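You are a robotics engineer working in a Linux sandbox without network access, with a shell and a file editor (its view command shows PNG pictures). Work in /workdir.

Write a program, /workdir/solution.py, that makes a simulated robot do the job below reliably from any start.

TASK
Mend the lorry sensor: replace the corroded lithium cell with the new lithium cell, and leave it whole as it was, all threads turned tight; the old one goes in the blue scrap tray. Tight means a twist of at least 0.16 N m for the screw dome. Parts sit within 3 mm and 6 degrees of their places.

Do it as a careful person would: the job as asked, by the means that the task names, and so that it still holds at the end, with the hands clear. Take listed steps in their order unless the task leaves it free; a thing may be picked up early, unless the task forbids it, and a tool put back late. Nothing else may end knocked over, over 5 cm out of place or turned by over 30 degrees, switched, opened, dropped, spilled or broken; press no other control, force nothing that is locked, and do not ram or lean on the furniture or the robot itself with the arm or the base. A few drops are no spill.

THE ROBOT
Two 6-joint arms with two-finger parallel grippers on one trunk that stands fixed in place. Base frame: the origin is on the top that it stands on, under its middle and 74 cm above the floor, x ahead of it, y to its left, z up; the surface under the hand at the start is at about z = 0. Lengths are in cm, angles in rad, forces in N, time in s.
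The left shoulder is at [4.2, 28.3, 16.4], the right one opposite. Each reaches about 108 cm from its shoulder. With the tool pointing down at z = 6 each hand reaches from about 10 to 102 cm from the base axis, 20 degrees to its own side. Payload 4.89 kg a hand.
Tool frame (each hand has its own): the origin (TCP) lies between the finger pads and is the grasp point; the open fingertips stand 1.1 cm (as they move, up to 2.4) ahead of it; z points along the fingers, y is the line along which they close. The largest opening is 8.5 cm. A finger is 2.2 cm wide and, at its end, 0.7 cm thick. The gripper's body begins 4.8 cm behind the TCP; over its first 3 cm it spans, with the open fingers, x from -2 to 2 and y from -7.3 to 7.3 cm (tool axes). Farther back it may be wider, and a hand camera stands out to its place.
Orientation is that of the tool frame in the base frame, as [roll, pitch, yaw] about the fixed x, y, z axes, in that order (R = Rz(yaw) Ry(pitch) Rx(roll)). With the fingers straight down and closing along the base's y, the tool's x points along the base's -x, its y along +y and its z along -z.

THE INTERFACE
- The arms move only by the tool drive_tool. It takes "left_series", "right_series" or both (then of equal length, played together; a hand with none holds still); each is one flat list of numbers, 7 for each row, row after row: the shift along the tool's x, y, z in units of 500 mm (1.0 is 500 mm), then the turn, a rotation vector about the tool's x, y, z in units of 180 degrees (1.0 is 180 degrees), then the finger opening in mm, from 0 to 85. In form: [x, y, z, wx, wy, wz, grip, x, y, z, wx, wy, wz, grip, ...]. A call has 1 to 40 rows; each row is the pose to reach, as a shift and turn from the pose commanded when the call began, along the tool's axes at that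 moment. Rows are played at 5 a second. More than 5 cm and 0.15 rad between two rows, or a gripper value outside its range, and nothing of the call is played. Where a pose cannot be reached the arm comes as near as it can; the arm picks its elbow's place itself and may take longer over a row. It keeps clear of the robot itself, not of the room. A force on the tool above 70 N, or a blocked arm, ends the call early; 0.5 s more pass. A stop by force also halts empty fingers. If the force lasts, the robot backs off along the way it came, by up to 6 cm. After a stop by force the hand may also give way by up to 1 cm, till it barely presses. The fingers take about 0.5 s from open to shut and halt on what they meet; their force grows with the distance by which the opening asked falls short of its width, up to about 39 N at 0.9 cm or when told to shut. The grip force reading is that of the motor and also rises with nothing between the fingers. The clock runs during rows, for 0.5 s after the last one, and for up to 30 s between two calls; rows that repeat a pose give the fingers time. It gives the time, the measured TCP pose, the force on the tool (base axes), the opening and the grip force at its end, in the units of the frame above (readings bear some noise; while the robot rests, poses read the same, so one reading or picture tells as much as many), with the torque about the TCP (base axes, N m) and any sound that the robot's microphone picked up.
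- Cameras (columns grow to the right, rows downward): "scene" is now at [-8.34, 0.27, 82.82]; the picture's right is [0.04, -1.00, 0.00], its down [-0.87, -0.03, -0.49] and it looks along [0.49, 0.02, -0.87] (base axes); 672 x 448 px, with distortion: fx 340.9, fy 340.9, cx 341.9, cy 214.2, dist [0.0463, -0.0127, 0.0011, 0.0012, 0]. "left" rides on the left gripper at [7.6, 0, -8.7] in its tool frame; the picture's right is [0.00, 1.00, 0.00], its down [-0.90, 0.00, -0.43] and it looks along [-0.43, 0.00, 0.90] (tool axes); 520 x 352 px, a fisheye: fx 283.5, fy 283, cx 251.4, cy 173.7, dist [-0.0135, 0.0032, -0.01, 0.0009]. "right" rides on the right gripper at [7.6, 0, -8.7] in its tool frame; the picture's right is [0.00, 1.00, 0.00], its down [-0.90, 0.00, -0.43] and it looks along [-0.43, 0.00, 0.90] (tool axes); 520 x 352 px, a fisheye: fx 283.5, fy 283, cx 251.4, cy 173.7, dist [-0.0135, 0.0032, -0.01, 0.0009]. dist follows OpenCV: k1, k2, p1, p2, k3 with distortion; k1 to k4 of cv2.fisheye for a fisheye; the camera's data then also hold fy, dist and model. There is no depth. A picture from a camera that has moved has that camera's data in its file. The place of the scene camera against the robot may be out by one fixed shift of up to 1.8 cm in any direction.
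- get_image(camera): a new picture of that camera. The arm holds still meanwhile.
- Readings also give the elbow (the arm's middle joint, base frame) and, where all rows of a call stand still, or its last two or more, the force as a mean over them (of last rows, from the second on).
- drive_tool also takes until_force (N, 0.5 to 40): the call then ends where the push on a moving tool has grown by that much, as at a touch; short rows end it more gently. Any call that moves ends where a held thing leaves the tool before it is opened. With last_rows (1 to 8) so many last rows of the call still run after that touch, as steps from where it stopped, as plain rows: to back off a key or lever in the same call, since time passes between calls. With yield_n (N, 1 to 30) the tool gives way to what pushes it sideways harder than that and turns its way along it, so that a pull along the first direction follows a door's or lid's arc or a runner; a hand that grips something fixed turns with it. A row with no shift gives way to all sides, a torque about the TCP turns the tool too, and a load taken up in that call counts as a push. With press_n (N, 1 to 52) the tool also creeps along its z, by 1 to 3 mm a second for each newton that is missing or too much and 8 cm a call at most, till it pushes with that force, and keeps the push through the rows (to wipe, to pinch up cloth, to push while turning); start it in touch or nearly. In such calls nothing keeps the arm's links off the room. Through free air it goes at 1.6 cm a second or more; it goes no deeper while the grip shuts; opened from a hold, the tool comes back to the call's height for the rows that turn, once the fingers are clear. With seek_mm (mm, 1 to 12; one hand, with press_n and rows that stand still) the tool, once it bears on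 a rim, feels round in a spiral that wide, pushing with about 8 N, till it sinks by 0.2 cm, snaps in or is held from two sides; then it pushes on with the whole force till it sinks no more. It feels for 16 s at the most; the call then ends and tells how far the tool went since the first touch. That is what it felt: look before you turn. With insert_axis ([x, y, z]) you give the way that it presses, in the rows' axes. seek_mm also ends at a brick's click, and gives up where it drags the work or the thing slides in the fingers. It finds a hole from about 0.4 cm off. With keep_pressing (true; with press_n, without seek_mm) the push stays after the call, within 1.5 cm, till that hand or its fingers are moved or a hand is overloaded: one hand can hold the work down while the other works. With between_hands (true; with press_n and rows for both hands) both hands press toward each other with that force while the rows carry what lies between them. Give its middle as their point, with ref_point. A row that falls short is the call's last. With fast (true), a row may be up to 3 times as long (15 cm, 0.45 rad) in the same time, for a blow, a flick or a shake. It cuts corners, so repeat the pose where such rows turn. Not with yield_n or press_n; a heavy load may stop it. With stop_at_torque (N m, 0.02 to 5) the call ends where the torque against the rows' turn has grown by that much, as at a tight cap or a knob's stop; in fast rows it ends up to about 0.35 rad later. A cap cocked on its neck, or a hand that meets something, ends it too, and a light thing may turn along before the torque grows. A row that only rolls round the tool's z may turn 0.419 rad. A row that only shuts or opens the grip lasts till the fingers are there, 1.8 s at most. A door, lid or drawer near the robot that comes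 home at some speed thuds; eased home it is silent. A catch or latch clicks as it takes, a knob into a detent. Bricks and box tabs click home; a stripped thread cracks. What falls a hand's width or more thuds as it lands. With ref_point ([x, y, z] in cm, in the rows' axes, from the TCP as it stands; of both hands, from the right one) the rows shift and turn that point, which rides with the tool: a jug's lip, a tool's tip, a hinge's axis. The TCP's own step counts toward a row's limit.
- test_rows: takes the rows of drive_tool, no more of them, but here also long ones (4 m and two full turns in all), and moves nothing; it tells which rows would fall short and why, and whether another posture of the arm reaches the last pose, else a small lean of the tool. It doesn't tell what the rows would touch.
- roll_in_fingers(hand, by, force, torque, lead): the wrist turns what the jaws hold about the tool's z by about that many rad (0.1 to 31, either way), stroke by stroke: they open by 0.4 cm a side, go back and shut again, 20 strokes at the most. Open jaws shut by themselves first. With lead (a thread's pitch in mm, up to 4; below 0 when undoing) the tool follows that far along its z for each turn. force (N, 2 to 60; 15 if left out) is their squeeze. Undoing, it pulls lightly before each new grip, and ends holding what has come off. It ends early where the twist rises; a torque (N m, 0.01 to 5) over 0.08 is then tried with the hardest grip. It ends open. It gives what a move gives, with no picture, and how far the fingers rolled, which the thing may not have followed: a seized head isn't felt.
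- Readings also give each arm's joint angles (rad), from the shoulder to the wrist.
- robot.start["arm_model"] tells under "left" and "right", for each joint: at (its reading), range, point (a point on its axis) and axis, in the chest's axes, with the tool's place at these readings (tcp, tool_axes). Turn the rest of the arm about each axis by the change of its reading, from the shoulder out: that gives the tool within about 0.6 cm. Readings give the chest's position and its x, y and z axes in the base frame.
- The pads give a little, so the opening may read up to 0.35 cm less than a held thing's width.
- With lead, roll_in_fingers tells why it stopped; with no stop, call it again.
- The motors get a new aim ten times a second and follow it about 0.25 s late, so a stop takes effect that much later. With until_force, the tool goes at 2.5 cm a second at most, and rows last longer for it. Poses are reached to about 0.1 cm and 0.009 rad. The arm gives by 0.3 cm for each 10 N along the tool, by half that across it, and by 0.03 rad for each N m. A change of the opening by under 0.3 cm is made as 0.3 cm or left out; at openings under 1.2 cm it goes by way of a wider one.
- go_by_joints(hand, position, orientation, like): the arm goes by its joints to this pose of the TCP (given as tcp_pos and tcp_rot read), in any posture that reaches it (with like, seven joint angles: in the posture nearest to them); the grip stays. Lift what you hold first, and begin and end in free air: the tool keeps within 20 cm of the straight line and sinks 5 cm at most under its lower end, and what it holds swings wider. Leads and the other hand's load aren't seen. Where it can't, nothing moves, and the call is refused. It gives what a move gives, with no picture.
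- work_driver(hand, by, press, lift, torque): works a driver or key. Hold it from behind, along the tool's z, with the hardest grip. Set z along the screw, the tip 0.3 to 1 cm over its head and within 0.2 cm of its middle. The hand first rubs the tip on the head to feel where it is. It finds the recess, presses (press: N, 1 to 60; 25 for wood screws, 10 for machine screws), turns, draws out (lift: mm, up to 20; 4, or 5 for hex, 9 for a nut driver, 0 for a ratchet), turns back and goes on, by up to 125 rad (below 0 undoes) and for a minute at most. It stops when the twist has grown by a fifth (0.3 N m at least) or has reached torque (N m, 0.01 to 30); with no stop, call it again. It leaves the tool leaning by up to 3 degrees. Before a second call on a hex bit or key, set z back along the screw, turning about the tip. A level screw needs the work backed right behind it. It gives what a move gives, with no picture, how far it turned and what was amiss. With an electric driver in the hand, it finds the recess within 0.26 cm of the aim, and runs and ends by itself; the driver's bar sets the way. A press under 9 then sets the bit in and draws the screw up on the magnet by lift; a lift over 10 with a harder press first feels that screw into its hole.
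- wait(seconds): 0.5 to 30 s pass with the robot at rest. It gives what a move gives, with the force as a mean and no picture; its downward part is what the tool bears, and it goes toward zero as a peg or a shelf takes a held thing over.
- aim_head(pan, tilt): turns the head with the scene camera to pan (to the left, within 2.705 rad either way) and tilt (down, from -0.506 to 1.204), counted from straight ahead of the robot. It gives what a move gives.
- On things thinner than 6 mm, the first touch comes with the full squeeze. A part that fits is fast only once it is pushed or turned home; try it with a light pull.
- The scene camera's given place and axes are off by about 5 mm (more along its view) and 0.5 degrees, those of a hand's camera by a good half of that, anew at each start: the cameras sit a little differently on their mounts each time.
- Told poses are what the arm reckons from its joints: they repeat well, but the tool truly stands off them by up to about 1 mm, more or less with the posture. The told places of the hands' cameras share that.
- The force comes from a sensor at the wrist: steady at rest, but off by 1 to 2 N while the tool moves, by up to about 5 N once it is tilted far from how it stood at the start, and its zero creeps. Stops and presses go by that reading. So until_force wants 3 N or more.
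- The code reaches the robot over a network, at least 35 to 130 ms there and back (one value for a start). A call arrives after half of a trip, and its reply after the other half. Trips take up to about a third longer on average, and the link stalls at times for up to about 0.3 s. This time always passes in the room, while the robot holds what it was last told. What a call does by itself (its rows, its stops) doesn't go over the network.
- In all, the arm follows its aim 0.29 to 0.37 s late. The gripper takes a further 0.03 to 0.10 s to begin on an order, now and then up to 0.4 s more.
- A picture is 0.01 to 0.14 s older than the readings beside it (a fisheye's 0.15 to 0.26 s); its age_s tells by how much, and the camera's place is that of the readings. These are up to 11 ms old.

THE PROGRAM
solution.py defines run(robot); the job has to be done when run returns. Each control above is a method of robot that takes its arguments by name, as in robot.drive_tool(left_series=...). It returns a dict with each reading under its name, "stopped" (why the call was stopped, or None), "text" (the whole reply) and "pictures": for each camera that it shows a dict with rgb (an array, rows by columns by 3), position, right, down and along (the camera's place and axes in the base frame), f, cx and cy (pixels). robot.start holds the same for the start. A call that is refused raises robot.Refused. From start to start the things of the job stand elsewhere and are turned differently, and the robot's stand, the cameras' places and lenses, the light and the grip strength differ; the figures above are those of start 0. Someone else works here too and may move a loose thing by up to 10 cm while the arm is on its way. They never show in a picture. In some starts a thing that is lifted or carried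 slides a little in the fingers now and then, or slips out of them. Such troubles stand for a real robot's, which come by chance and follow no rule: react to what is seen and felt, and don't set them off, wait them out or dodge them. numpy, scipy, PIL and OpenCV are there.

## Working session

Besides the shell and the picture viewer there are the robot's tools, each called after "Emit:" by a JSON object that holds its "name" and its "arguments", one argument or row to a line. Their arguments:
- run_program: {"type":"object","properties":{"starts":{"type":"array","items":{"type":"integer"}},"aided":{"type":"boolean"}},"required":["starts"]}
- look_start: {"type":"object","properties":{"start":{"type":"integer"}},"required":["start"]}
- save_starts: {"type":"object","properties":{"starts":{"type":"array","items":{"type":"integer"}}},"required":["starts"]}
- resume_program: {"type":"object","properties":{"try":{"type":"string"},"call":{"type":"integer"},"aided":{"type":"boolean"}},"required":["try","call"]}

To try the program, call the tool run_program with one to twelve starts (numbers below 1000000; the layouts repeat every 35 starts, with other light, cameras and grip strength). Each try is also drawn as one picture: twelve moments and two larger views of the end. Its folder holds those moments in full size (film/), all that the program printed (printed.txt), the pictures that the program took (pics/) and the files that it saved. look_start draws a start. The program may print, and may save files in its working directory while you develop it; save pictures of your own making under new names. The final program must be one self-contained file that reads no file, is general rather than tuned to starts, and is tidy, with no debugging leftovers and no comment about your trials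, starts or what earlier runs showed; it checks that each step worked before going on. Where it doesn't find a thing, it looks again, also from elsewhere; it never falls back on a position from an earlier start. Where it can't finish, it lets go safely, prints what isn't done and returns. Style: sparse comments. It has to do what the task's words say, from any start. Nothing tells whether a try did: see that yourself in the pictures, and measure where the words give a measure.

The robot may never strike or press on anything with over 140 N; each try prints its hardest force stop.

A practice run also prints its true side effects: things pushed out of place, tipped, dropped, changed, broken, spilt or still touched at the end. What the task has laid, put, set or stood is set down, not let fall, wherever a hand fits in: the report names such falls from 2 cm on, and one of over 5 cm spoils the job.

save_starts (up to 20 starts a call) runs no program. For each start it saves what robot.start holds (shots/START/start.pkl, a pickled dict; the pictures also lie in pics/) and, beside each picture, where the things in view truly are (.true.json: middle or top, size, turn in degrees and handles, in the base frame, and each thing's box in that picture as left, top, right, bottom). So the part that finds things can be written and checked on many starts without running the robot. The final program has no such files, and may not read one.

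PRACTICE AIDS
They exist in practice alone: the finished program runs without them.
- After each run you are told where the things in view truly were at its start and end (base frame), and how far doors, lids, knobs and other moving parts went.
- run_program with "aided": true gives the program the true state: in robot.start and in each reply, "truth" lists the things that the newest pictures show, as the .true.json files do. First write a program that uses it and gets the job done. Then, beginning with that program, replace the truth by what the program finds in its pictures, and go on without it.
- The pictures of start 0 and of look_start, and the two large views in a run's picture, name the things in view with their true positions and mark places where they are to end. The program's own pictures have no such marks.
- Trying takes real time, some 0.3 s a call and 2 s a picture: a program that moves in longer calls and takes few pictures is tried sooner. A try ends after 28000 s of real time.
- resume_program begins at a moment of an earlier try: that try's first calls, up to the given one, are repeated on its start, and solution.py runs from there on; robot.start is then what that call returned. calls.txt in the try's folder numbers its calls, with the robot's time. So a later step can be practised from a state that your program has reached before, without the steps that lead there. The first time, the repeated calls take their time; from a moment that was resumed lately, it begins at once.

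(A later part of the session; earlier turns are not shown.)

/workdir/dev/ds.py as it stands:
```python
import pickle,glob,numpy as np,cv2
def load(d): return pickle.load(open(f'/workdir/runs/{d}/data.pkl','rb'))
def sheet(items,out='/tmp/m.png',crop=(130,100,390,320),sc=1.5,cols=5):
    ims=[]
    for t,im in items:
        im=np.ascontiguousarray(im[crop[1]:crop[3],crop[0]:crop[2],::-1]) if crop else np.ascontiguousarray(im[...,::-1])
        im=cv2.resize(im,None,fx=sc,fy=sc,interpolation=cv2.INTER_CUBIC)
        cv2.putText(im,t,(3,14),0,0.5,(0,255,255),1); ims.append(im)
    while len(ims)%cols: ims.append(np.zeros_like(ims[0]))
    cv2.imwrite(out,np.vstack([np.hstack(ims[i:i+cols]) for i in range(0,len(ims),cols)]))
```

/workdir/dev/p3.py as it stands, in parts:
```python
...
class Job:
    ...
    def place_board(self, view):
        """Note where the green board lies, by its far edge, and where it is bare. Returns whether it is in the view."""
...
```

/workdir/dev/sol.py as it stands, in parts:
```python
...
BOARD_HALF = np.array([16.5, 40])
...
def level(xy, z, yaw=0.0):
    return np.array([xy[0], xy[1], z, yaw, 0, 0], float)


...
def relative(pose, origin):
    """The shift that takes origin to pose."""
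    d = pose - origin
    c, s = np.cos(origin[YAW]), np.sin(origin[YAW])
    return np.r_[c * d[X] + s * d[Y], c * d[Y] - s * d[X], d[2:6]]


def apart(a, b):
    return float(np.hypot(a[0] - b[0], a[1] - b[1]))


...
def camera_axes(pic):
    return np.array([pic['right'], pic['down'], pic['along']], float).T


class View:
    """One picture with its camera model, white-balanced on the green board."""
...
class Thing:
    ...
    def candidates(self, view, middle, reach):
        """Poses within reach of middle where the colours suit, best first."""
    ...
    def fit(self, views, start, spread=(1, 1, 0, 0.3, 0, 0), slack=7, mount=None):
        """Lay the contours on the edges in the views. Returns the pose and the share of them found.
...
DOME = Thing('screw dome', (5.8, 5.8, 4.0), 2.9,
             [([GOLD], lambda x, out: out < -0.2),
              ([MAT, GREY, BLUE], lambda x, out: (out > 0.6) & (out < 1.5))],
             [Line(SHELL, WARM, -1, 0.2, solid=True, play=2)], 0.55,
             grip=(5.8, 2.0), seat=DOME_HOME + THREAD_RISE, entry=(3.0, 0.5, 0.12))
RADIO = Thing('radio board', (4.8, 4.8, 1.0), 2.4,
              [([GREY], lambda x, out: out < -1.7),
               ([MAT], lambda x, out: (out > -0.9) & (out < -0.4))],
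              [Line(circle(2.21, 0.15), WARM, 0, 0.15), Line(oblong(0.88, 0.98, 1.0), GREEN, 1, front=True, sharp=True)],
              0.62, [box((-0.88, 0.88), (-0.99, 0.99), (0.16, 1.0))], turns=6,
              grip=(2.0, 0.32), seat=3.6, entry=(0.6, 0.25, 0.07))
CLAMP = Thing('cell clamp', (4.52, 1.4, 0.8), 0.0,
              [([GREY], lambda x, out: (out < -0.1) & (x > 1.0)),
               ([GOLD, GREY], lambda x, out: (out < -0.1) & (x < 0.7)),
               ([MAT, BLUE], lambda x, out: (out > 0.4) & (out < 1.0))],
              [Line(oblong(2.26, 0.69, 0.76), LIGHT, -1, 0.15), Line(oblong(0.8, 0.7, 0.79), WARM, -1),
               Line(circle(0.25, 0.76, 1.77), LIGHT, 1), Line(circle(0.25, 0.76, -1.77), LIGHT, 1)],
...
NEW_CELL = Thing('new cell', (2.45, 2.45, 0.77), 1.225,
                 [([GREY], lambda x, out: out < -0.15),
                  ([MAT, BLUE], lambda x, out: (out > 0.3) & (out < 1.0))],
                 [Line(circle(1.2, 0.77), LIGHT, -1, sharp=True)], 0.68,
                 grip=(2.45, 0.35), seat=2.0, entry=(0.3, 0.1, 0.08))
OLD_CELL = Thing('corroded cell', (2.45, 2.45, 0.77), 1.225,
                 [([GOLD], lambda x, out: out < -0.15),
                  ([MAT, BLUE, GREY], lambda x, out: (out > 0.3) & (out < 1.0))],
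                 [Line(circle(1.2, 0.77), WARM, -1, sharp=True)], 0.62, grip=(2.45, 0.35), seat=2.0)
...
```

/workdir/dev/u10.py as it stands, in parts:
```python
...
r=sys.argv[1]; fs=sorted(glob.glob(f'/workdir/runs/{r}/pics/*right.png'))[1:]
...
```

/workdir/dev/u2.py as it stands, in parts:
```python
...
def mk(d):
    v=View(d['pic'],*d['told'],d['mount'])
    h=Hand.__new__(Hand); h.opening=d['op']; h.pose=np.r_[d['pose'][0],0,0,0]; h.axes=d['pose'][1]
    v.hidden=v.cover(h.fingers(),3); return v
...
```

```bash
cd /workdir; ls -d */ | head; ls -d tries/031* 2>/dev/null || find . -maxdepth 2 -name "031*"; cat dev/hooks.py; cat dev/inject.py; cat dev/u10.py
```

```text
__pycache__/
dev/
pics/
runs/
shots/
start0/
./runs/031_start314
./runs/031_start322
./runs/031_start317
./runs/031_start320
./runs/031_start323
./runs/031_start321
./runs/031_start318
./runs/031_start324
./runs/031_start316
./runs/031_start315
./runs/031_start319
./runs/031_start313


# ---- development hooks
import pickle as _pk, time as _time
_LOG = open('log.txt', 'w'); _DATA = []; _T = [0.0]; _DEPTH = [0]
np.set_printoptions(precision=2, suppress=True, linewidth=220)
def _log(*a): print('%6.1f' % _T[0], ' ' * _DEPTH[0], *a, file=_LOG, flush=True)
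def _s(v):
    if isinstance(v, Thing): return v.name
    if isinstance(v, View): return 'view%d' % getattr(v, 'n', -1)
    if isinstance(v, (list, tuple, set)): return '[' + ','.join(_s(x) for x in v) + ']'
    if isinstance(v, np.ndarray): return str(v[:4]) if v.ndim == 1 else 'arr'
    if isinstance(v, float): return '%.2f' % v
    return getattr(v, '__name__', str(v))
def _wrap(cls, name, quiet=False):
    f = getattr(cls, name)
    def g(self, *a, **k):
        if not quiet: _log('>', name, *map(_s, a))
        _DEPTH[0] += 1
        try: r = f(self, *a, **k)
        except Trouble as e:
            if not getattr(e, 'seen', 0): _log('!! TROUBLE', e, self.hand.pose[:4] if hasattr(self, 'hand') else '', _TXT[0][:300] if 'short' in str(e) else ''); e.seen = 1; _TR.append(str(e)[:110]); _TR.count(_TR[-1]) < 3 and print('t=%.0f' % _T[0], 'TROUBLE', _TR[-1])
            raise
        finally: _DEPTH[0] -= 1
        if quiet: _log('=', name, *map(_s, a), '->', _s(r))
        return r
    g.__name__ = name
    setattr(cls, name, g)
for _n in 'survey search locate calibrate pick park set_down recover unscrew take_out scrap insert put_in tighten inspect release'.split(): _wrap(Job, _n)
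for _n in 'spot slid grip'.split(): _wrap(Job, _n, True)
_wrap(Hand, 'weigh', True); _wrap(Job, 'find', True)
_look = Job.look
def _look2(self, *a, **k):
    v = _look(self, *a, **k); v.n = len(_DATA)
    _DATA.append(dict(pic=v.pic, told=v.told, mount=self.mount.copy(), pose=(self.hand.pose[:3].copy(), self.hand.axes), op=self.hand.opening, t=_T[0], truth=_TRUTH[0],
                      held=self.held and self.held.name, in_hand=self.in_hand, where={t.name: p.copy() for t, p in self.where.items()}))
    return v
Job.look = _look2
_fit = Thing.fit
def _fit2(self, views, start, *a, **k):
    r = _fit(self, views, start, *a, **k)
    import sys
    if sys._getframe(1).f_code.co_name not in ('spot', '<genexpr>'): _log('  fit', self.name, _s(views), _s(start), '->', _s(r[0]), '%.2f' % r[1])
    elif r[1] > 0.4: _SP.append('%.2f' % r[1])
    return r
_SP = []
Thing.fit = _fit2
_spot = Job.spot
def _spot2(self, *a):
    _SP.clear(); r = _spot(self, *a); _log('    shares', *_SP); return r
Job.spot = _spot2
_TR = []; _TRUTH = [None]; _TXT = ['']
class _Proxy:
    def __init__(s, r): s._r = r; s.n = 0
    def __getattr__(s, name):
        f = getattr(s._r, name)
        if name in ('start', 'Refused'): return f
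        def g(**k):
            r = f(**k); s.n += 1; _TXT[0] = r['text']; _T[0] = r.get('t', _T[0])
            if 'truth' in r:
                t = r['truth']; _TRUTH[0] = {x['name']: x for x in (t['things'] if isinstance(t, dict) else t)}
            feel = {a: b for a, b in k.items() if 'series' not in a and a != 'camera'}
            sound = [x for x in r['text'].split('\n') if 'sound' in x.lower() or 'hear' in x.lower()]
            if name == 'drive_tool' and (feel or r['stopped'] or sound or k.get('right_series', [1])[-1] == 0):
                _log('   #%d' % s.n, feel or '', r['right_tcp_pos'], 'y%.2f' % (r['right_joint angles'][0] - r['right_joint angles'][6]), 'F', r['right_wrist_force'], 'M', r['right_moment'][2], 'op', r['right_opening'], (r['stopped'] or '')[:150].replace('the force on the tool changed by as much as was asked; the commanded pose now lies on the row', 'TOUCH')[:70 if 'asked' not in (r['stopped'] or '') else 45], sound or '')
            if sound: print('t=%.0f' % _T[0], sound)
            return r
        return g
_run = run
def run(robot):
    try: _run(_Proxy(robot))
    except Exception as e:
        import traceback; print('CRASH', repr(e)[:100], [(x.name, x.lineno) for x in traceback.extract_tb(e.__traceback__)][-2:])
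    finally:
        print('t=%.0f' % _T[0], 'pics', len(_DATA)); _pk.dump(_DATA, open('data.pkl', 'wb'))

# ---- fault injection (practice only): let a carried part fall
_JOB = [None]; _PLAN = {}
_init = Job.__init__
def _init2(self, robot):
    _init(self, robot); _JOB[0] = self
    rng = np.random.default_rng(int(robot.start['pictures']['scene']['rgb'].sum()))
    opts = OPTS
    part, nth = opts[rng.integers(len(opts))]
    _PLAN.update(part=part, nth=nth, f=float(rng.choice(FRACS)), picks=0, done=False)
    print('INJECT', part.name, 'pick', nth, 'at', _PLAN['f'])
Job.__init__ = _init2
_pick = Job.pick
def _pick2(self, part, pose):
    _pick(self, part, pose)
    if part is _PLAN['part']: _PLAN['picks'] += 1
Job.pick = _pick2
_mv = Hand.move
def _mv2(self, xy=None, z=None, yaw=None, opening=None, **k):
    job = _JOB[0]
    if job and not _PLAN['done'] and job.held is _PLAN['part'] and _PLAN['picks'] == _PLAN['nth'] and xy is not None:
        _PLAN['done'] = True; f = _PLAN['f']
        _mv(self, self.aim[:2] + f * (np.asarray(xy[:2]) - self.aim[:2]), z, None if yaw is None else self.aim[YAW] + f * (yaw - self.aim[YAW]), **k)
        d = np.asarray(xy[:2]) - self.aim[:2]; d *= min(1, 4 / (np.linalg.norm(d) + 1e-6)) * (f > 0)
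        _mv(self, self.aim[:2] + d, opening=job.held.width + 0.4, step=2.0, hold=1); _mv(self, opening=0, hold=3)
        _log('DROPPED at', self.pose[:4], 'body', job.where[BODY][:4])
        raise Trouble('slipped (injected)')
    return _mv(self, xy, z, yaw, opening, **k)
Hand.move = _mv2
import glob,json,sys,cv2,numpy as np
import ds
r=sys.argv[1]; fs=sorted(glob.glob(f'/workdir/runs/{r}/pics/*right.png'))[1:]
tr=[]
for i,f in enumerate(fs):
    p=json.load(open(f[:-4]+'.json')); a,d=np.array(p['along']),np.array(p['down'])
    tz=a*0.9-d*0.43; tx=-d*0.9-a*0.43; tcp=np.array(p['position'])-7.6*tx+8.7*tz
    tr.append('%d/%d(%.0f,%.0f,%.0f)'%(i,int(f.split('/')[-1][:3])-1,*tcp))
if len(sys.argv)==4: print(*tr[int(sys.argv[2]):int(sys.argv[3])])
else: ds.sheet([(tr[int(n)],cv2.imread(fs[int(n)])[...,::-1]) for n in sys.argv[2].split(',')],crop=(90,60,420,340),sc=0.8,cols=5)
```

```bash
cd /workdir/dev; python3 u10.py 031_start321 0 30; python3 u10.py 031_start321 "9,10,11,12,13,14,15,16,17,18"; sed -n 55,100p ../runs/031_start321/calls.txt | cut -c1-220; ls ../runs/031_start321 ../runs/031_start321/film; cat ../runs/031_start321/printed.txt
```

```text
0/6(35,8,28) 1/9(25,9,16) 2/11(25,9,9) 3/13(25,9,9) 4/16(25,9,16) 5/20(25,9,16) 6/22(25,9,9) 7/25(25,9,9) 8/29(26,9,9) 9/50(25,9,9) 10/70(25,9,9) 11/79(25,9,7) 12/85(35,9,10) 13/87(34,12,10) 14/89(36,6,10) 15/91(33,15,10) 16/97(35,2,10) 17/103(31,-2,10) 18/110(38,8,10) 19/112(27,-4,10) 20/114(37,11,10) 21/117(34,-1,10) 22/122(36,14,10) 23/128(38,4,10) 24/135(32,18,10) 25/137(30,-5,10) 26/143(40,6,10) 27/149(40,11,10) 28/154(38,-0,10) 29/160(26,-7,10)
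55 105.7 s drive_tool
56 107.5 s drive_tool
57 109.0 s drive_tool
58 110.0 s drive_tool
59 111.1 s wait
60 112.7 s drive_tool
61 112.8 s get_image
62 114.4 s drive_tool
63 115.5 s wait
64 116.9 s drive_tool
65 118.8 s drive_tool
66 118.8 s get_image
67 120.1 s drive_tool
68 120.1 s get_image
69 121.8 s drive_tool
70 121.8 s get_image
71 123.7 s drive_tool
72 123.7 s get_image
73 124.8 s drive_tool
74 125.8 s drive_tool
75 126.9 s drive_tool
76 129.1 s drive_tool
77 129.2 s get_image
78 130.2 s drive_tool
79 131.4 s drive_tool
80 132.5 s drive_tool
81 134.1 s drive_tool
82 134.2 s get_image
83 135.2 s drive_tool
84 136.4 s drive_tool
85 137.7 s drive_tool
86 138.7 s drive_tool
87 141.0 s drive_tool
88 141.0 s get_image
89 143.7 s drive_tool
90 143.7 s get_image
91 146.6 s drive_tool
92 146.6 s get_image
93 148.9 s drive_tool
94 148.9 s get_image
95 150.0 s drive_tool
96 152.6 s drive_tool
97 154.2 s drive_tool
98 156.6 s drive_tool
99 156.7 s get_image
100 157.8 s drive_tool
../runs/031_start321:
calls.txt
film
film.png
pics
printed.txt
solution.py

../runs/031_start321/film:
00_0s.png
01_36s.png
02_59s.png
03_93s.png
04_132s.png
05_167s.png
06_234s.png
07_292s.png
08_405s.png
09_558s.png
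10_620s.png
11_712s.png
The sensor is mended, its dome tightened to 0.43 N m; the corroded cell is in the tray.
```

View /tmp/m.png

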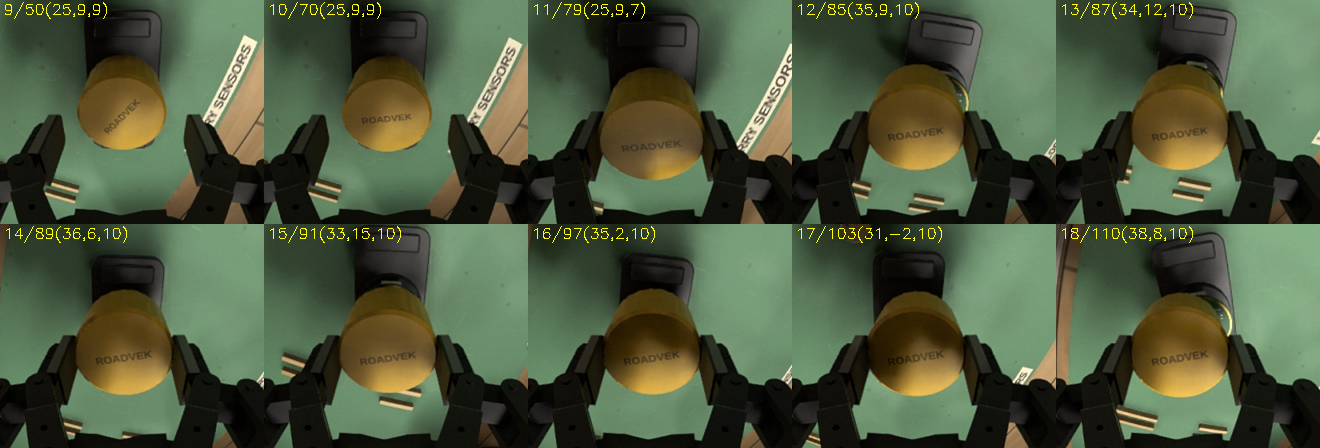

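```bash
cd /workdir/dev; cat ds.py; cat > w1.py <<'E'
import glob,json,cv2,numpy as np
from sol import *
np.set_printoptions(precision=2,suppress=True,linewidth=200)
def load(r):
    out=[]
    for f in sorted(glob.glob(f'/workdir/runs/{r}/pics/*right.png'))[1:]:
        p=json.load(open(f[:-4]+'.json')); p['rgb']=cv2.imread(f)[...,::-1].copy()
        a,d=np.array(p['along']),np.array(p['down'])
        tz=a*0.9-d*0.43; tx=-d*0.9-a*0.43; tcp=np.array(p['position'])-7.6*tx+8.7*tz
        v=View(p,np.array(p['position']),camera_axes(p),np.zeros(6)); v.tcp=tcp; v.yaw=np.arctan2(-p['right'][0],p['right'][1]); out.append(v)
    return out
if __name__=='__main__':
    V=load('031_start321')
    for i in (11,12,13,14,16,20,25,29):
        v=V[i]; h=level(v.tcp,v.tcp[2],v.yaw)
        best=max((DOME.fit([v],h-[0,0,3.88+dz,0,0,0],(1,0.3,1,0,0.1,0),12) for dz in (0,0.5,1,1.5)),key=lambda r:r[1])
        print(i,relative(best[0],h),'%.2f'%best[1])
E
python3 w1.py; python3 u10.py 031_start322 40 90; cat ../runs/031_start322/printed.txt
```

```text
import pickle,glob,numpy as np,cv2
def load(d): return pickle.load(open(f'/workdir/runs/{d}/data.pkl','rb'))
def sheet(items,out='/tmp/m.png',crop=(130,100,390,320),sc=1.5,cols=5):
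    ims=[]
    for t,im in items:
        im=np.ascontiguousarray(im[crop[1]:crop[3],crop[0]:crop[2],::-1]) if crop else np.ascontiguousarray(im[...,::-1])
        im=cv2.resize(im,None,fx=sc,fy=sc,interpolation=cv2.INTER_CUBIC)
        cv2.putText(im,t,(3,14),0,0.5,(0,255,255),1); ims.append(im)
    while len(ims)%cols: ims.append(np.zeros_like(ims[0]))
    cv2.imwrite(out,np.vstack([np.hstack(ims[i:i+cols]) for i in range(0,len(ims),cols)]))
11 [-0.   -0.32 -4.55  0.    0.01  0.  ] 0.89
12 [ 0.23 -0.32 -5.55  0.   -0.08  0.  ] 0.85
13 [ 0.06 -0.25 -5.52  0.    0.07  0.  ] 0.74
14 [ 0.22 -0.31 -5.65  0.    0.06  0.  ] 0.81
16 [ 0.23 -0.29 -5.52  0.   -0.1   0.  ] 0.85
20 [ 0.53 -0.35 -5.63  0.   -0.01  0.  ] 0.85
25 [ 0.4  -0.3  -5.38  0.   -0.15  0.  ] 0.84
29 [ 0.32 -0.32 -5.37  0.   -0.12  0.  ] 0.83
40/209(39,-5,9) 41/217(40,-11,4) 42/221(26,2,8) 43/222(26,2,8) 44/231(26,2,9) 45/233(32,13,9) 46/235(38,13,9) 47/243(32,13,4) 48/251(27,2,9) 49/255(27,2,9) 50/258(27,2,9) 51/260(33,2,9) 52/262(33,-5,9) 53/264(33,12,28) 54/267(31,7,9) 55/269(36,3,9) 56/271(31,-2,9) 57/273(32,7,9) 58/275(34,2,9) 59/277(28,-1,9) 60/281(32,11,28) 61/283(31,-5,21) 62/285(31,23,21) 63/287(38,-5,21) 64/289(38,23,21) 65/291(25,8,21) 66/294(27,2,10) 67/297(27,2,9) 68/300(27,2,9) 69/302(33,2,9) 70/304(33,-5,9) 71/307(32,11,28) 72/309(31,7,9) 73/311(36,3,9) 74/313(31,-2,9) 75/315(32,7,9) 76/317(34,2,9) 77/319(28,-1,9) 78/323(32,11,28) 79/325(31,-5,21) 80/327(31,23,21) 81/329(38,-5,21) 82/331(38,23,21) 83/333(25,8,21) 84/335(27,2,9) 85/339(27,2,9) 86/342(27,2,9) 87/344(33,2,9) 88/346(33,-5,9) 89/348(32,11,28)
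Stopped: not found: radio board. Not done: put back the radio board; put on the dome; tighten the dome; check the dome; check the tray.
```

```bash
cd /workdir/dev; python3 - <<'E'
import glob,cv2,ds
fs=sorted(glob.glob('/workdir/runs/031_start322/pics/*right.png'))[1:]
ds.sheet([(str(n),cv2.imread(fs[n])[...,::-1]) for n in (47,48,49,51,54,55,56,57)],crop=(60,20,460,350),sc=1.0,cols=4)
E
```

```text
(no output)
```

View /tmp/m.png

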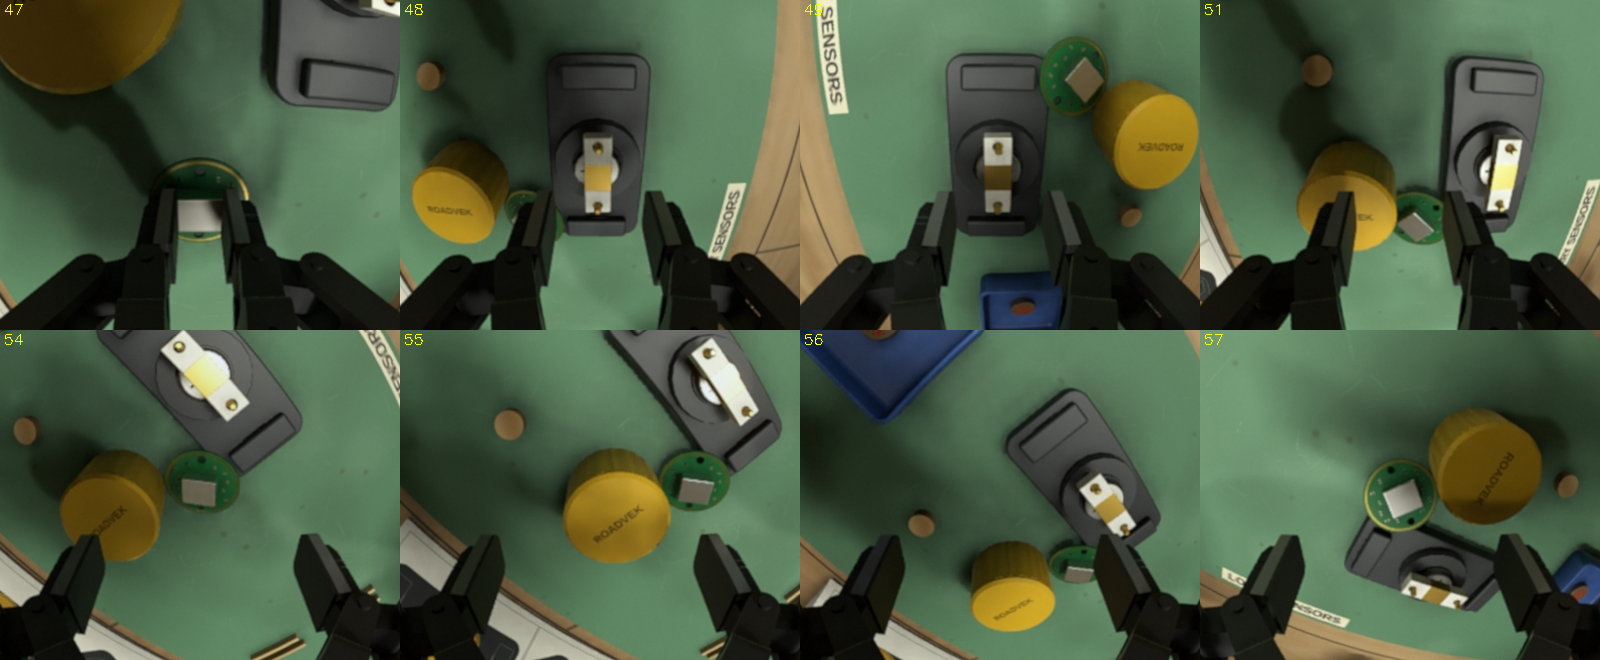

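```bash
cd /workdir/dev; cat > w2.py <<'E'
from w1 import *
V=load('031_start322')
for i in (49,51,52,53,54,55,56,57,58,59,60):
    v=V[i]
    for st in RADIO.candidates(v,level((31,7),1.1),4)[:6]:
        p,s=RADIO.fit([v],st)
        if s<0.3: continue
        q,t=RADIO.fit([v],p,(1,1,0.7,0.3,0.2,0.2))
        print(i,p[:4],'%.2f'%s,'|',q,'%.2f'%t)
p,s=RADIO.fit([V[54]],level((31.1,6.8),1.6,0.9),(1,1,0.7,0.3,0.2,0.2),12); p[4:]=0
for pair in ((54,55),(57,58),(54,56),(57,59)):
  for y in (0.9,):
    vs=[V[i] for i in pair]
    print(pair,RADIO.fit(vs,p,(1,1,1,0.3,0,0),12),RADIO.fit(vs,p,(1,1,1,0.3,0.2,0.2),12))
E
python3 w2.py; cat u7.py | head -50; ls /workdir/runs/*/data.pkl | sed 's/.*runs.//; s/_.*//' | uniq -c
```

```text
51 [30.57  8.05  1.1   0.71] 0.37 | [30.55  7.16  2.    0.85  0.17  0.26] 0.71
51 [30.42  8.    1.1   2.26] 0.32 | [30.51  7.27  1.81  2.42 -0.32  0.22] 0.56
51 [30.42  8.    1.1   2.28] 0.32 | [30.51  7.28  1.79  2.42 -0.32  0.22] 0.55
52 [30.28  8.86  1.1  -0.04] 0.34 | [30.31  8.78  1.1  -0.19  0.2   0.1 ] 0.42
52 [30.49  8.78  1.1   0.68] 0.35 | [30.47  7.7   1.71  0.85  0.17  0.27] 0.68
52 [30.4   8.84  1.1   0.97] 0.35 | [30.47  7.96  1.63  0.9   0.08  0.28] 0.58
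52 [30.31  8.95  1.1   1.53] 0.34 | [30.29  8.81  1.12  1.38 -0.12  0.18] 0.46
52 [30.3   8.88  1.1   2.54] 0.39 | [30.35  8.59  1.27  2.59 -0.21 -0.01] 0.48
53 [31.33  7.06  1.1  -0.08] 0.45 | [31.27  7.11  1.38 -0.36  0.07 -0.08] 0.60
53 [31.49  7.13  1.1   0.85] 0.63 | [31.25  7.13  1.5   0.86  0.16  0.1 ] 0.83
53 [31.48  7.13  1.1   0.87] 0.65 | [31.25  7.13  1.51  0.85  0.16  0.1 ] 0.84
53 [31.38  7.06  1.1   1.45] 0.41 | [31.24  7.14  1.54  0.91  0.15  0.12] 0.81
53 [31.38  7.01  1.1   2.41] 0.61 | [31.3   7.16  1.46  2.45 -0.05  0.2 ] 0.62
53 [31.39  7.04  1.1   2.5 ] 0.58 | [31.27  7.1   1.39  2.5  -0.05  0.08] 0.61
54 [31.2   7.78  1.1   0.69] 0.35 | [30.78  7.11  2.25  0.86  0.19  0.23] 0.99
54 [31.2   7.78  1.1   0.72] 0.33 | [30.78  7.11  2.25  0.86  0.19  0.23] 0.97
54 [31.14  7.67  1.1   2.26] 0.33 | [30.78  7.11  2.24  2.24 -0.2   0.23] 0.62
54 [31.18  7.64  1.1   2.34] 0.32 | [30.78  7.12  2.23  2.35 -0.22  0.21] 0.62
55 [30.89  8.01  1.1   0.72] 0.38 | [30.73  7.21  2.18  0.85  0.17  0.24] 0.88
55 [30.7   7.93  1.1   0.99] 0.33 | [30.73  7.2   2.18  0.85  0.17  0.24] 0.89
55 [30.75  7.85  1.1   1.57] 0.31 | [30.72  7.23  2.13  1.69 -0.08  0.28] 0.50
55 [30.73  7.97  1.1   2.28] 0.35 | [30.75  7.06  2.39  2.37 -0.23  0.21] 0.52
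55 [30.72  7.96  1.1   2.31] 0.35 | [30.76  7.05  2.4   2.38 -0.24  0.21] 0.53
56 [31.57  8.07  1.1   0.29] 0.34 | [31.77  7.93  1.13  0.51 -0.06 -0.13] 0.46
56 [31.55  8.17  1.1   0.63] 0.50 | [31.46  7.96  1.36  0.64 -0.01  0.03] 0.51
56 [31.54  8.2   1.1   0.66] 0.48 | [31.04  7.71  1.82  0.78  0.07  0.18] 0.60
56 [31.57  8.06  1.1   2.01] 0.38 | [31.72  7.69  1.25  2.1   0.11  0.04] 0.42
56 [31.59  8.1   1.1   2.28] 0.45 | [31.39  7.88  1.39  2.29 -0.07  0.06] 0.47
56 [31.56  8.13  1.1   2.33] 0.46 | [31.33  7.93  1.4   2.33 -0.12  0.06] 0.48
57 [31.    6.31  1.1   0.93] 0.40 | [31.2   6.5   2.25  0.86  0.2   0.2 ] 0.94
57 [31.01  6.34  1.1   2.17] 0.30 | [31.22  6.52  2.32  2.4  -0.11  0.12] 0.54
57 [30.79  6.3   1.1   2.49] 0.36 | [31.09  6.45  2.17  2.42 -0.13  0.15] 0.57
58 [30.6   6.71  1.1   0.87] 0.31 | [31.07  6.5   2.21  0.85  0.19  0.2 ] 0.83
58 [30.44  6.74  1.1   2.4 ] 0.41 | [30.95  6.5   2.15  2.39 -0.15  0.14] 0.52
58 [30.39  6.77  1.1   2.45] 0.38 | [31.07  6.52  2.25  2.41 -0.16  0.24] 0.48
59 [30.61  7.02  1.1  -0.  ] 0.33 | [30.85  6.78  1.66  0.01  0.05  0.05] 0.37
59 [30.6   7.03  1.1   1.51] 0.32 | [30.88  6.78  1.71  1.48 -0.01  0.08] 0.36
59 [30.93  6.98  1.1   2.34] 0.37 | [31.02  6.66  1.95  2.37 -0.13  0.1 ] 0.59
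60 [31.37  7.09  1.1  -0.17] 0.52 | [31.3   7.16  1.48 -0.46  0.08 -0.1 ] 0.60
60 [31.54  7.19  1.1   0.84] 0.68 | [31.29  7.18  1.55  0.85  0.16  0.09] 0.83
60 [31.54  7.18  1.1   0.87] 0.67 | [31.29  7.18  1.55  0.85  0.16  0.09] 0.83
60 [31.41  7.05  1.1   1.48] 0.40 | [31.28  7.18  1.59  0.95  0.12  0.1 ] 0.75
60 [31.42  7.08  1.1   2.37] 0.54 | [31.39  7.17  1.18  2.42  0.03  0.17] 0.61
60 [31.42  7.07  1.1   2.44] 0.61 | [31.38  7.18  1.21  2.42  0.01  0.17] 0.60
(54, 55) (array([31.02,  7.07,  2.34,  0.85,  0.  ,  0.  ]), 0.4249702999703) (array([30.73,  7.06,  2.39,  0.86,  0.18,  0.23]), 0.9413730028370912)
(57, 58) (array([31.32,  6.51,  2.12,  0.91,  0.  ,  0.  ]), 0.41642185663924797) (array([31.22,  6.51,  2.35,  0.87,  0.2 ,  0.2 ]), 0.7654964747356052)
(54, 56) (array([31.05,  7.1 ,  2.28,  0.83,  0.  ,  0.  ]), 0.41272522522522526) (array([30.74,  7.07,  2.38,  0.86,  0.18,  0.23]), 0.8037392983045157)
(57, 59) (array([31.21,  6.52,  2.24,  1.11,  0.  ,  0.  ]), 0.2995740305522914) (array([31.19,  6.51,  2.28,  0.85,  0.19,  0.2 ]), 0.890716803760282)
from u2 import *
import glob,os,re
runs=[os.path.basename(r) for p in sys.argv[1:] for r in sorted(glob.glob(f'/workdir/runs/{p}*')) if os.path.exists(r+'/data.pkl') and os.path.getsize(r+'/data.pkl')>5e6]
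def job(r):
    D=ds.load(r); v=mk(D[0]); W=D[min(12,len(D)-1)]['where']
    j=Job.__new__(Job); j.place_board(v); out=[]
    for thing,model in ((BODY,COVERED),(BODY,CLOSED),(TRAY,TRAY),(NEW_CELL,NEW_CELL)):
        t=f=0;fp=None
        for z in ((1.1,1.9) if thing is NEW_CELL else (1.1,)):
          for st in thing.candidates(v,level(j.board,z),43):
            p,s=model.fit([v],st,slack=12 if thing.large else 7)
            if apart(p,W[thing.name])<1.5: t=max(t,s)
            elif s>f and (np.abs(p[:2]-j.board)<BOARD_HALF+1.5-thing.half[1]).all(): f,fp=s,(p[:2]-j.board).round(0)
        out.append((t,f,fp))
    return r,out
from multiprocessing import Pool
with Pool(2) as p: R=p.map(job,runs)
for k,n in enumerate(('covered','closed','tray','cell')):
    print(n,'true min',sorted((round(o[k][0],2),r[-3:]) for r,o in R)[:4],'false max',sorted(((round(o[k][1],2),r[-3:],str(o[k][2])) for r,o in R))[-4:], 'margin',sorted(round(o[k][0]-o[k][1],2) for r,o in R)[:3])
      1 011
      1 012
      8 014
      6 015
      1 016
     12 017
     12 020
     12 021
     12 022
      8 023
      4 025
     12 026
      4 027
     12 028
     12 029
```

```bash
cd /workdir/dev; cat u2.py | head -30; nproc; python3 - <<'E'
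import ds
D=ds.load('029_start'+__import__('glob').glob('/workdir/runs/029*')[0].split('start')[-1])
print(len(D)); 
for k,v in D[30]['truth'].items(): print(k,v)
print(D[30]['where'],D[30]['held'])
E
```

```text
from sol import *
import ds,sys
def mk(d):
    v=View(d['pic'],*d['told'],d['mount'])
    h=Hand.__new__(Hand); h.opening=d['op']; h.pose=np.r_[d['pose'][0],0,0,0]; h.axes=d['pose'][1]
    v.hidden=v.cover(h.fingers(),3); return v
def draw(v,thing,pose,im,reach=2):
    hidden=v.cover([placed(s,pose) for s in thing.blockers])
    for l in thing.lines:
        pts,n,found,w=l.match(v,pose,reach,v.hidden if l.front else hidden)
        uv=v.project(placed(pts,pose)) if len(pts) else []
        for u,f,ww,nn in zip(uv,found,w,n):
            good=ww>0.3 and abs((u-f)@nn)<1.3
            im[int(round(np.clip(u[1],0,351))),int(round(np.clip(u[0],0,519)))]=(0,0,255) if good else (255,0,0) if ww<=0.3 else (255,0,255)
T={t.name.split()[-1] if t not in (OLD_CELL,) else 'old':t for t in (BODY,TRAY,DOME,RADIO,CLAMP,NEW_CELL,OLD_CELL)}
def P(*a): return np.r_[a,np.zeros(6-len(a))]
def show(specs,**k):
    items=[];cache={}
    for run,n,thing,pose in specs:
        if run not in cache: cache[run]=ds.load(run)
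        d=cache[run][n]; v=mk(d); im=d['pic']['rgb'].copy(); sh=0
        if thing:
            p,sh=thing.fit([v],P(*pose)); draw(v,thing,p,im); print(run,n,p.round(2)[:4],round(sh,2))
        items.append((f'{run[-4:]} {n} {sh:.2f}',im))
    ds.sheet(items,**k)
if __name__=='__main__':
    show([('017_start108',10,DOME,(30.43,3.1,2.73)),('017_start108',11,DOME,(30.43,3.1,2.73)),('017_start110',54,DOME,(36.45,6.66,6.24)),('017_start110',52,DOME,(41.3,-1.52,1.1))],crop=(110,90,410,352),sc=2.2,cols=2)
2
70
lorry sensor body {'name': 'lorry sensor body', 'centre': [28.1, 2.1, 3.2], 'size': [12.4, 5.8, 4.2], 'yaw': -44.0, 'tilt': 0, 'foot_top_z': [1.1, 5.3]}
new lithium cell {'name': 'new lithium cell', 'centre': [39.0, -6.0, 2.3], 'size': [2.4, 2.4, 0.8], 'yaw': -90.0, 'tilt': 0, 'foot_top_z': [1.9, 2.7]}
cell clamp {'name': 'cell clamp', 'centre': [41.0, -13.5, 1.5], 'size': [4.6, 1.4, 0.8], 'yaw': -44.0, 'tilt': 0, 'foot_top_z': [1.1, 1.9]}
round radio board {'name': 'round radio board', 'centre': [40.9, 0.6, 1.6], 'size': [4.7, 4.8, 1.1], 'yaw': -44.0, 'tilt': 0, 'foot_top_z': [1.1, 2.2]}
screw dome {'name': 'screw dome', 'centre': [41.0, 9.5, 3.2], 'size': [5.8, 5.8, 4.1], 'yaw': -133.0, 'tilt': 0, 'foot_top_z': [1.1, 5.2]}
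corroded lithium cell {'name': 'corroded lithium cell', 'centre': [28.1, 2.1, 3.5], 'size': [2.4, 2.4, 0.8], 'yaw': -44.0, 'tilt': 0, 'foot_top_z': [3.1, 3.9]}
blue scrap tray {'name': 'blue scrap tray', 'top': [31.0, -17.0, 1.5], 'size': [9.0, 7.0], 'yaw': -90.0}
green parts board {'name': 'green parts board', 'centre': [33.0, 9.0, 1.0], 'size': [80.0, 33.0, 1.9], 'yaw': -90.0, 'tilt': 0, 'foot_top_z': [0.0, 1.9]}
scrap tray {'name': 'scrap tray', 'centre': [31.0, -17.0, 2.3], 'size': [10.0, 8.0, 2.4], 'yaw': -90.0, 'tilt': 0, 'foot_top_z': [1.1, 3.5]}
lorry sensor leaflet {'name': 'lorry sensor leaflet', 'centre': [59.9, 6.5, 13.3], 'size': [42.0, 19.3, 26.5], 'yaw': -90.0, 'tilt': 0, 'foot_top_z': [0.0, 26.5]}
{'scrap tray': array([ 30.97512199, -17.48880952,   1.1       ,   1.57142442,
         0.        ,   0.        ]), 'sensor body': array([28.06104906,  2.14732318,  1.1       ,  2.37707362,  0.        ,
        0.        ]), 'new cell': array([39.04390593, -6.52308116,  1.9       ,  1.57079633,  0.        ,
        0.        ]), 'screw dome': array([40.97516416,  9.50287819,  1.1       ,  3.96491944,  0.        ,
        0.        ]), 'radio board': array([40.88403377,  0.56212458,  1.1       ,  2.39049191,  0.        ,
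        0.        ]), 'cell clamp': array([ 40.99000576, -13.4669422 ,   1.1       ,   2.37125144,
         0.        ,   0.        ])} None
```

```bash
cd /workdir/dev; cat > w3.py <<'E'
from u2 import *
import glob,os
from multiprocessing import Pool
cv2.setNumThreads(1)
N={DOME:'screw dome',RADIO:'round radio board',CLAMP:'cell clamp',NEW_CELL:'new lithium cell',OLD_CELL:'corroded lithium cell'}
runs=[os.path.basename(r) for p in sys.argv[1:] for r in sorted(glob.glob(f'/workdir/runs/{p}*')) if os.path.exists(r+'/data.pkl') and os.path.getsize(r+'/data.pkl')>5e6]
FREE=(1,1,0.7,0.3,0.2,0.2)
def job(r):
    D=ds.load(r); out=[]
    j=Job.__new__(Job); j.place_board(mk(D[0]))
    for n in range(14,len(D),5):
        d=D[n]
        if d['held'] or not d['truth']: continue
        v=mk(d); names={k:x for k,x in d['truth'].items()}
        for thing,name in N.items():
            if name not in names: continue
            c=names[name]['centre']
            for st in thing.candidates(v,level(d['pose'][0],1.1),14):
                if apart(st,c)<thing.half[0]+2.5: continue
                p,s=thing.fit([v],st,slack=20 if thing is DOME else 7)
                if s<0.28: continue
                q,t=thing.fit([v],p,FREE)
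                if not (np.abs(q[:2]-j.board)<BOARD_HALF+1.2-thing.half[1]).all(): continue
                near=min((apart(q,x.get('centre',x.get('top'))),k) for k,x in names.items())
                out.append((thing.name,round(t,2),round(s,2),r[-3:],n,q.round(2).tolist(),near[1] if near[0]<4 else '-'))
    return out
with Pool(2) as p: R=sum(p.map(job,runs),[])
for t in N:
    L=sorted([x for x in R if x[0]==t.name],key=lambda x:-x[1]); print(t.name,t.sure,len(L),'over',sum(x[1]>t.sure for x in L),'level over',sum(x[2]>t.sure for x in L))
    for x in L[:9]: print('   ',*x[1:])
E
time OMP_NUM_THREADS=1 python3 w3.py 028 029 026
```

```text
screw dome 0.55 25 over 3 level over 2
    1.0 1.0 232 39 [31.5, 1.53, 1.08, 0.0, 0.04, -0.0] cell clamp
    1.0 1.0 232 39 [31.03, 1.55, 1.09, 0.0, 0.03, -0.0] cell clamp
    0.57 0.39 240 29 [26.21, 0.46, 1.55, 0.0, -0.05, 0.12] lorry sensor body
    0.5 0.38 231 34 [42.74, 0.84, 1.16, 0.0, 0.03, 0.01] round radio board
    0.45 0.53 223 34 [39.71, 3.43, 1.09, 0.0, 0.01, -0.01] cell clamp
    0.44 0.4 212 14 [26.64, 7.71, 1.41, 0.0, -0.07, -0.03] screw dome
    0.43 0.49 233 34 [36.28, 10.49, 1.15, 0.0, 0.06, 0.03] lorry sensor body
    0.42 0.4 234 34 [39.26, 6.32, 1.12, 0.0, -0.03, -0.04] cell clamp
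    0.42 0.35 214 19 [35.48, 14.07, 1.11, 0.0, 0.05, -0.02] cell clamp
radio board 0.62 130 over 0 level over 0
    0.55 0.49 214 29 [18.84, 2.54, 1.13, 0.05, 0.08, -0.04] -
    0.55 0.48 214 29 [18.83, 2.53, 1.11, 0.06, 0.08, -0.06] -
    0.55 0.5 214 29 [18.93, 2.4, 1.12, 1.65, 0.07, 0.12] -
    0.54 0.46 214 29 [18.85, 2.56, 1.13, 3.19, -0.08, 0.03] -
    0.53 0.49 214 29 [18.93, 2.4, 1.12, 1.65, 0.07, 0.11] -
    0.52 0.44 220 29 [18.86, 2.62, 1.09, 3.22, -0.08, 0.06] -
    0.51 0.44 220 29 [18.89, 2.65, 1.12, 0.06, 0.07, -0.03] -
    0.5 0.5 231 34 [31.74, -4.28, 1.1, 0.55, 0.0, 0.0] cell clamp
    0.5 0.5 231 34 [31.87, -4.31, 1.1, 2.12, -0.0, 0.0] cell clamp
cell clamp 0.53 116 over 5 level over 2
    0.6 0.49 230 39 [17.06, 9.61, 1.35, 1.61, 0.09, 0.15] -
    0.57 0.53 212 24 [18.37, 9.38, 1.11, 1.6, 0.05, 0.13] -
    0.55 0.54 237 44 [18.36, 13.53, 1.13, 1.6, 0.04, 0.13] -
    0.55 0.39 214 14 [18.61, 8.62, 1.06, 1.68, 0.11, 0.11] -
    0.54 0.54 235 14 [18.88, 8.34, 1.23, 1.62, 0.04, 0.13] -
    0.52 0.48 245 49 [17.22, 3.74, 1.29, 1.59, 0.03, 0.12] -
    0.51 0.44 230 39 [17.1, 6.52, 1.41, 1.56, -0.02, 0.14] -
    0.51 0.4 233 59 [17.56, 12.48, 1.55, 1.57, 0.06, 0.06] -
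    0.5 0.3 234 14 [16.77, 8.0, 1.36, 1.55, -0.01, 0.15] -
new cell 0.68 940 over 91 level over 41
    1.0 0.99 224 29 [29.73, -21.73, 1.07, 0.0, -0.01, 0.0] blue scrap tray
    1.0 1.0 227 29 [29.87, -16.37, 1.05, 0.0, 0.0, 0.02] corroded lithium cell
    1.0 1.0 230 34 [29.75, -19.26, 1.1, 0.0, 0.0, 0.0] corroded lithium cell
    1.0 0.97 231 29 [30.62, -20.62, 1.05, 0.0, -0.03, 0.01] corroded lithium cell
    1.0 0.96 232 29 [30.04, -17.83, 0.95, 0.0, -0.02, 0.02] blue scrap tray
    1.0 1.0 236 29 [31.15, -11.93, 1.11, 0.0, 0.0, -0.0] blue scrap tray
    1.0 1.0 236 34 [31.01, -12.13, 1.1, 0.0, 0.01, 0.02] blue scrap tray
    1.0 1.0 238 29 [31.06, -11.92, 1.05, 0.0, 0.0, -0.04] corroded lithium cell
    1.0 1.0 240 44 [30.22, -16.12, 1.03, 0.0, 0.03, 0.01] corroded lithium cell
corroded cell 0.62 253 over 42 level over 19
    1.0 0.94 224 39 [37.7, -10.48, 1.08, 0.0, 0.03, 0.04] -
    1.0 0.95 226 59 [38.23, -9.04, 1.07, 0.0, 0.05, -0.06] -
    1.0 0.79 228 59 [37.39, -9.11, 1.04, 0.0, 0.1, -0.04] -
    1.0 0.76 228 59 [37.39, -9.11, 1.03, 0.0, 0.1, -0.04] -
    1.0 0.68 229 29 [24.78, -2.65, 1.07, 0.0, 0.01, -0.14] lorry sensor body
    1.0 1.0 230 59 [38.26, -8.37, 1.08, 0.0, 0.02, -0.05] -
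    1.0 0.61 217 59 [36.73, -3.92, 1.06, 0.0, 0.17, 0.04] -
    0.97 1.0 232 29 [37.87, -7.48, 1.08, 0.0, 0.02, -0.02] new lithium cell
    0.96 0.88 235 29 [39.28, -5.51, 1.05, 0.0, 0.05, -0.02] new lithium cell
real	1m37.422s
user	2m46.564s
sys	0m1.250s
```

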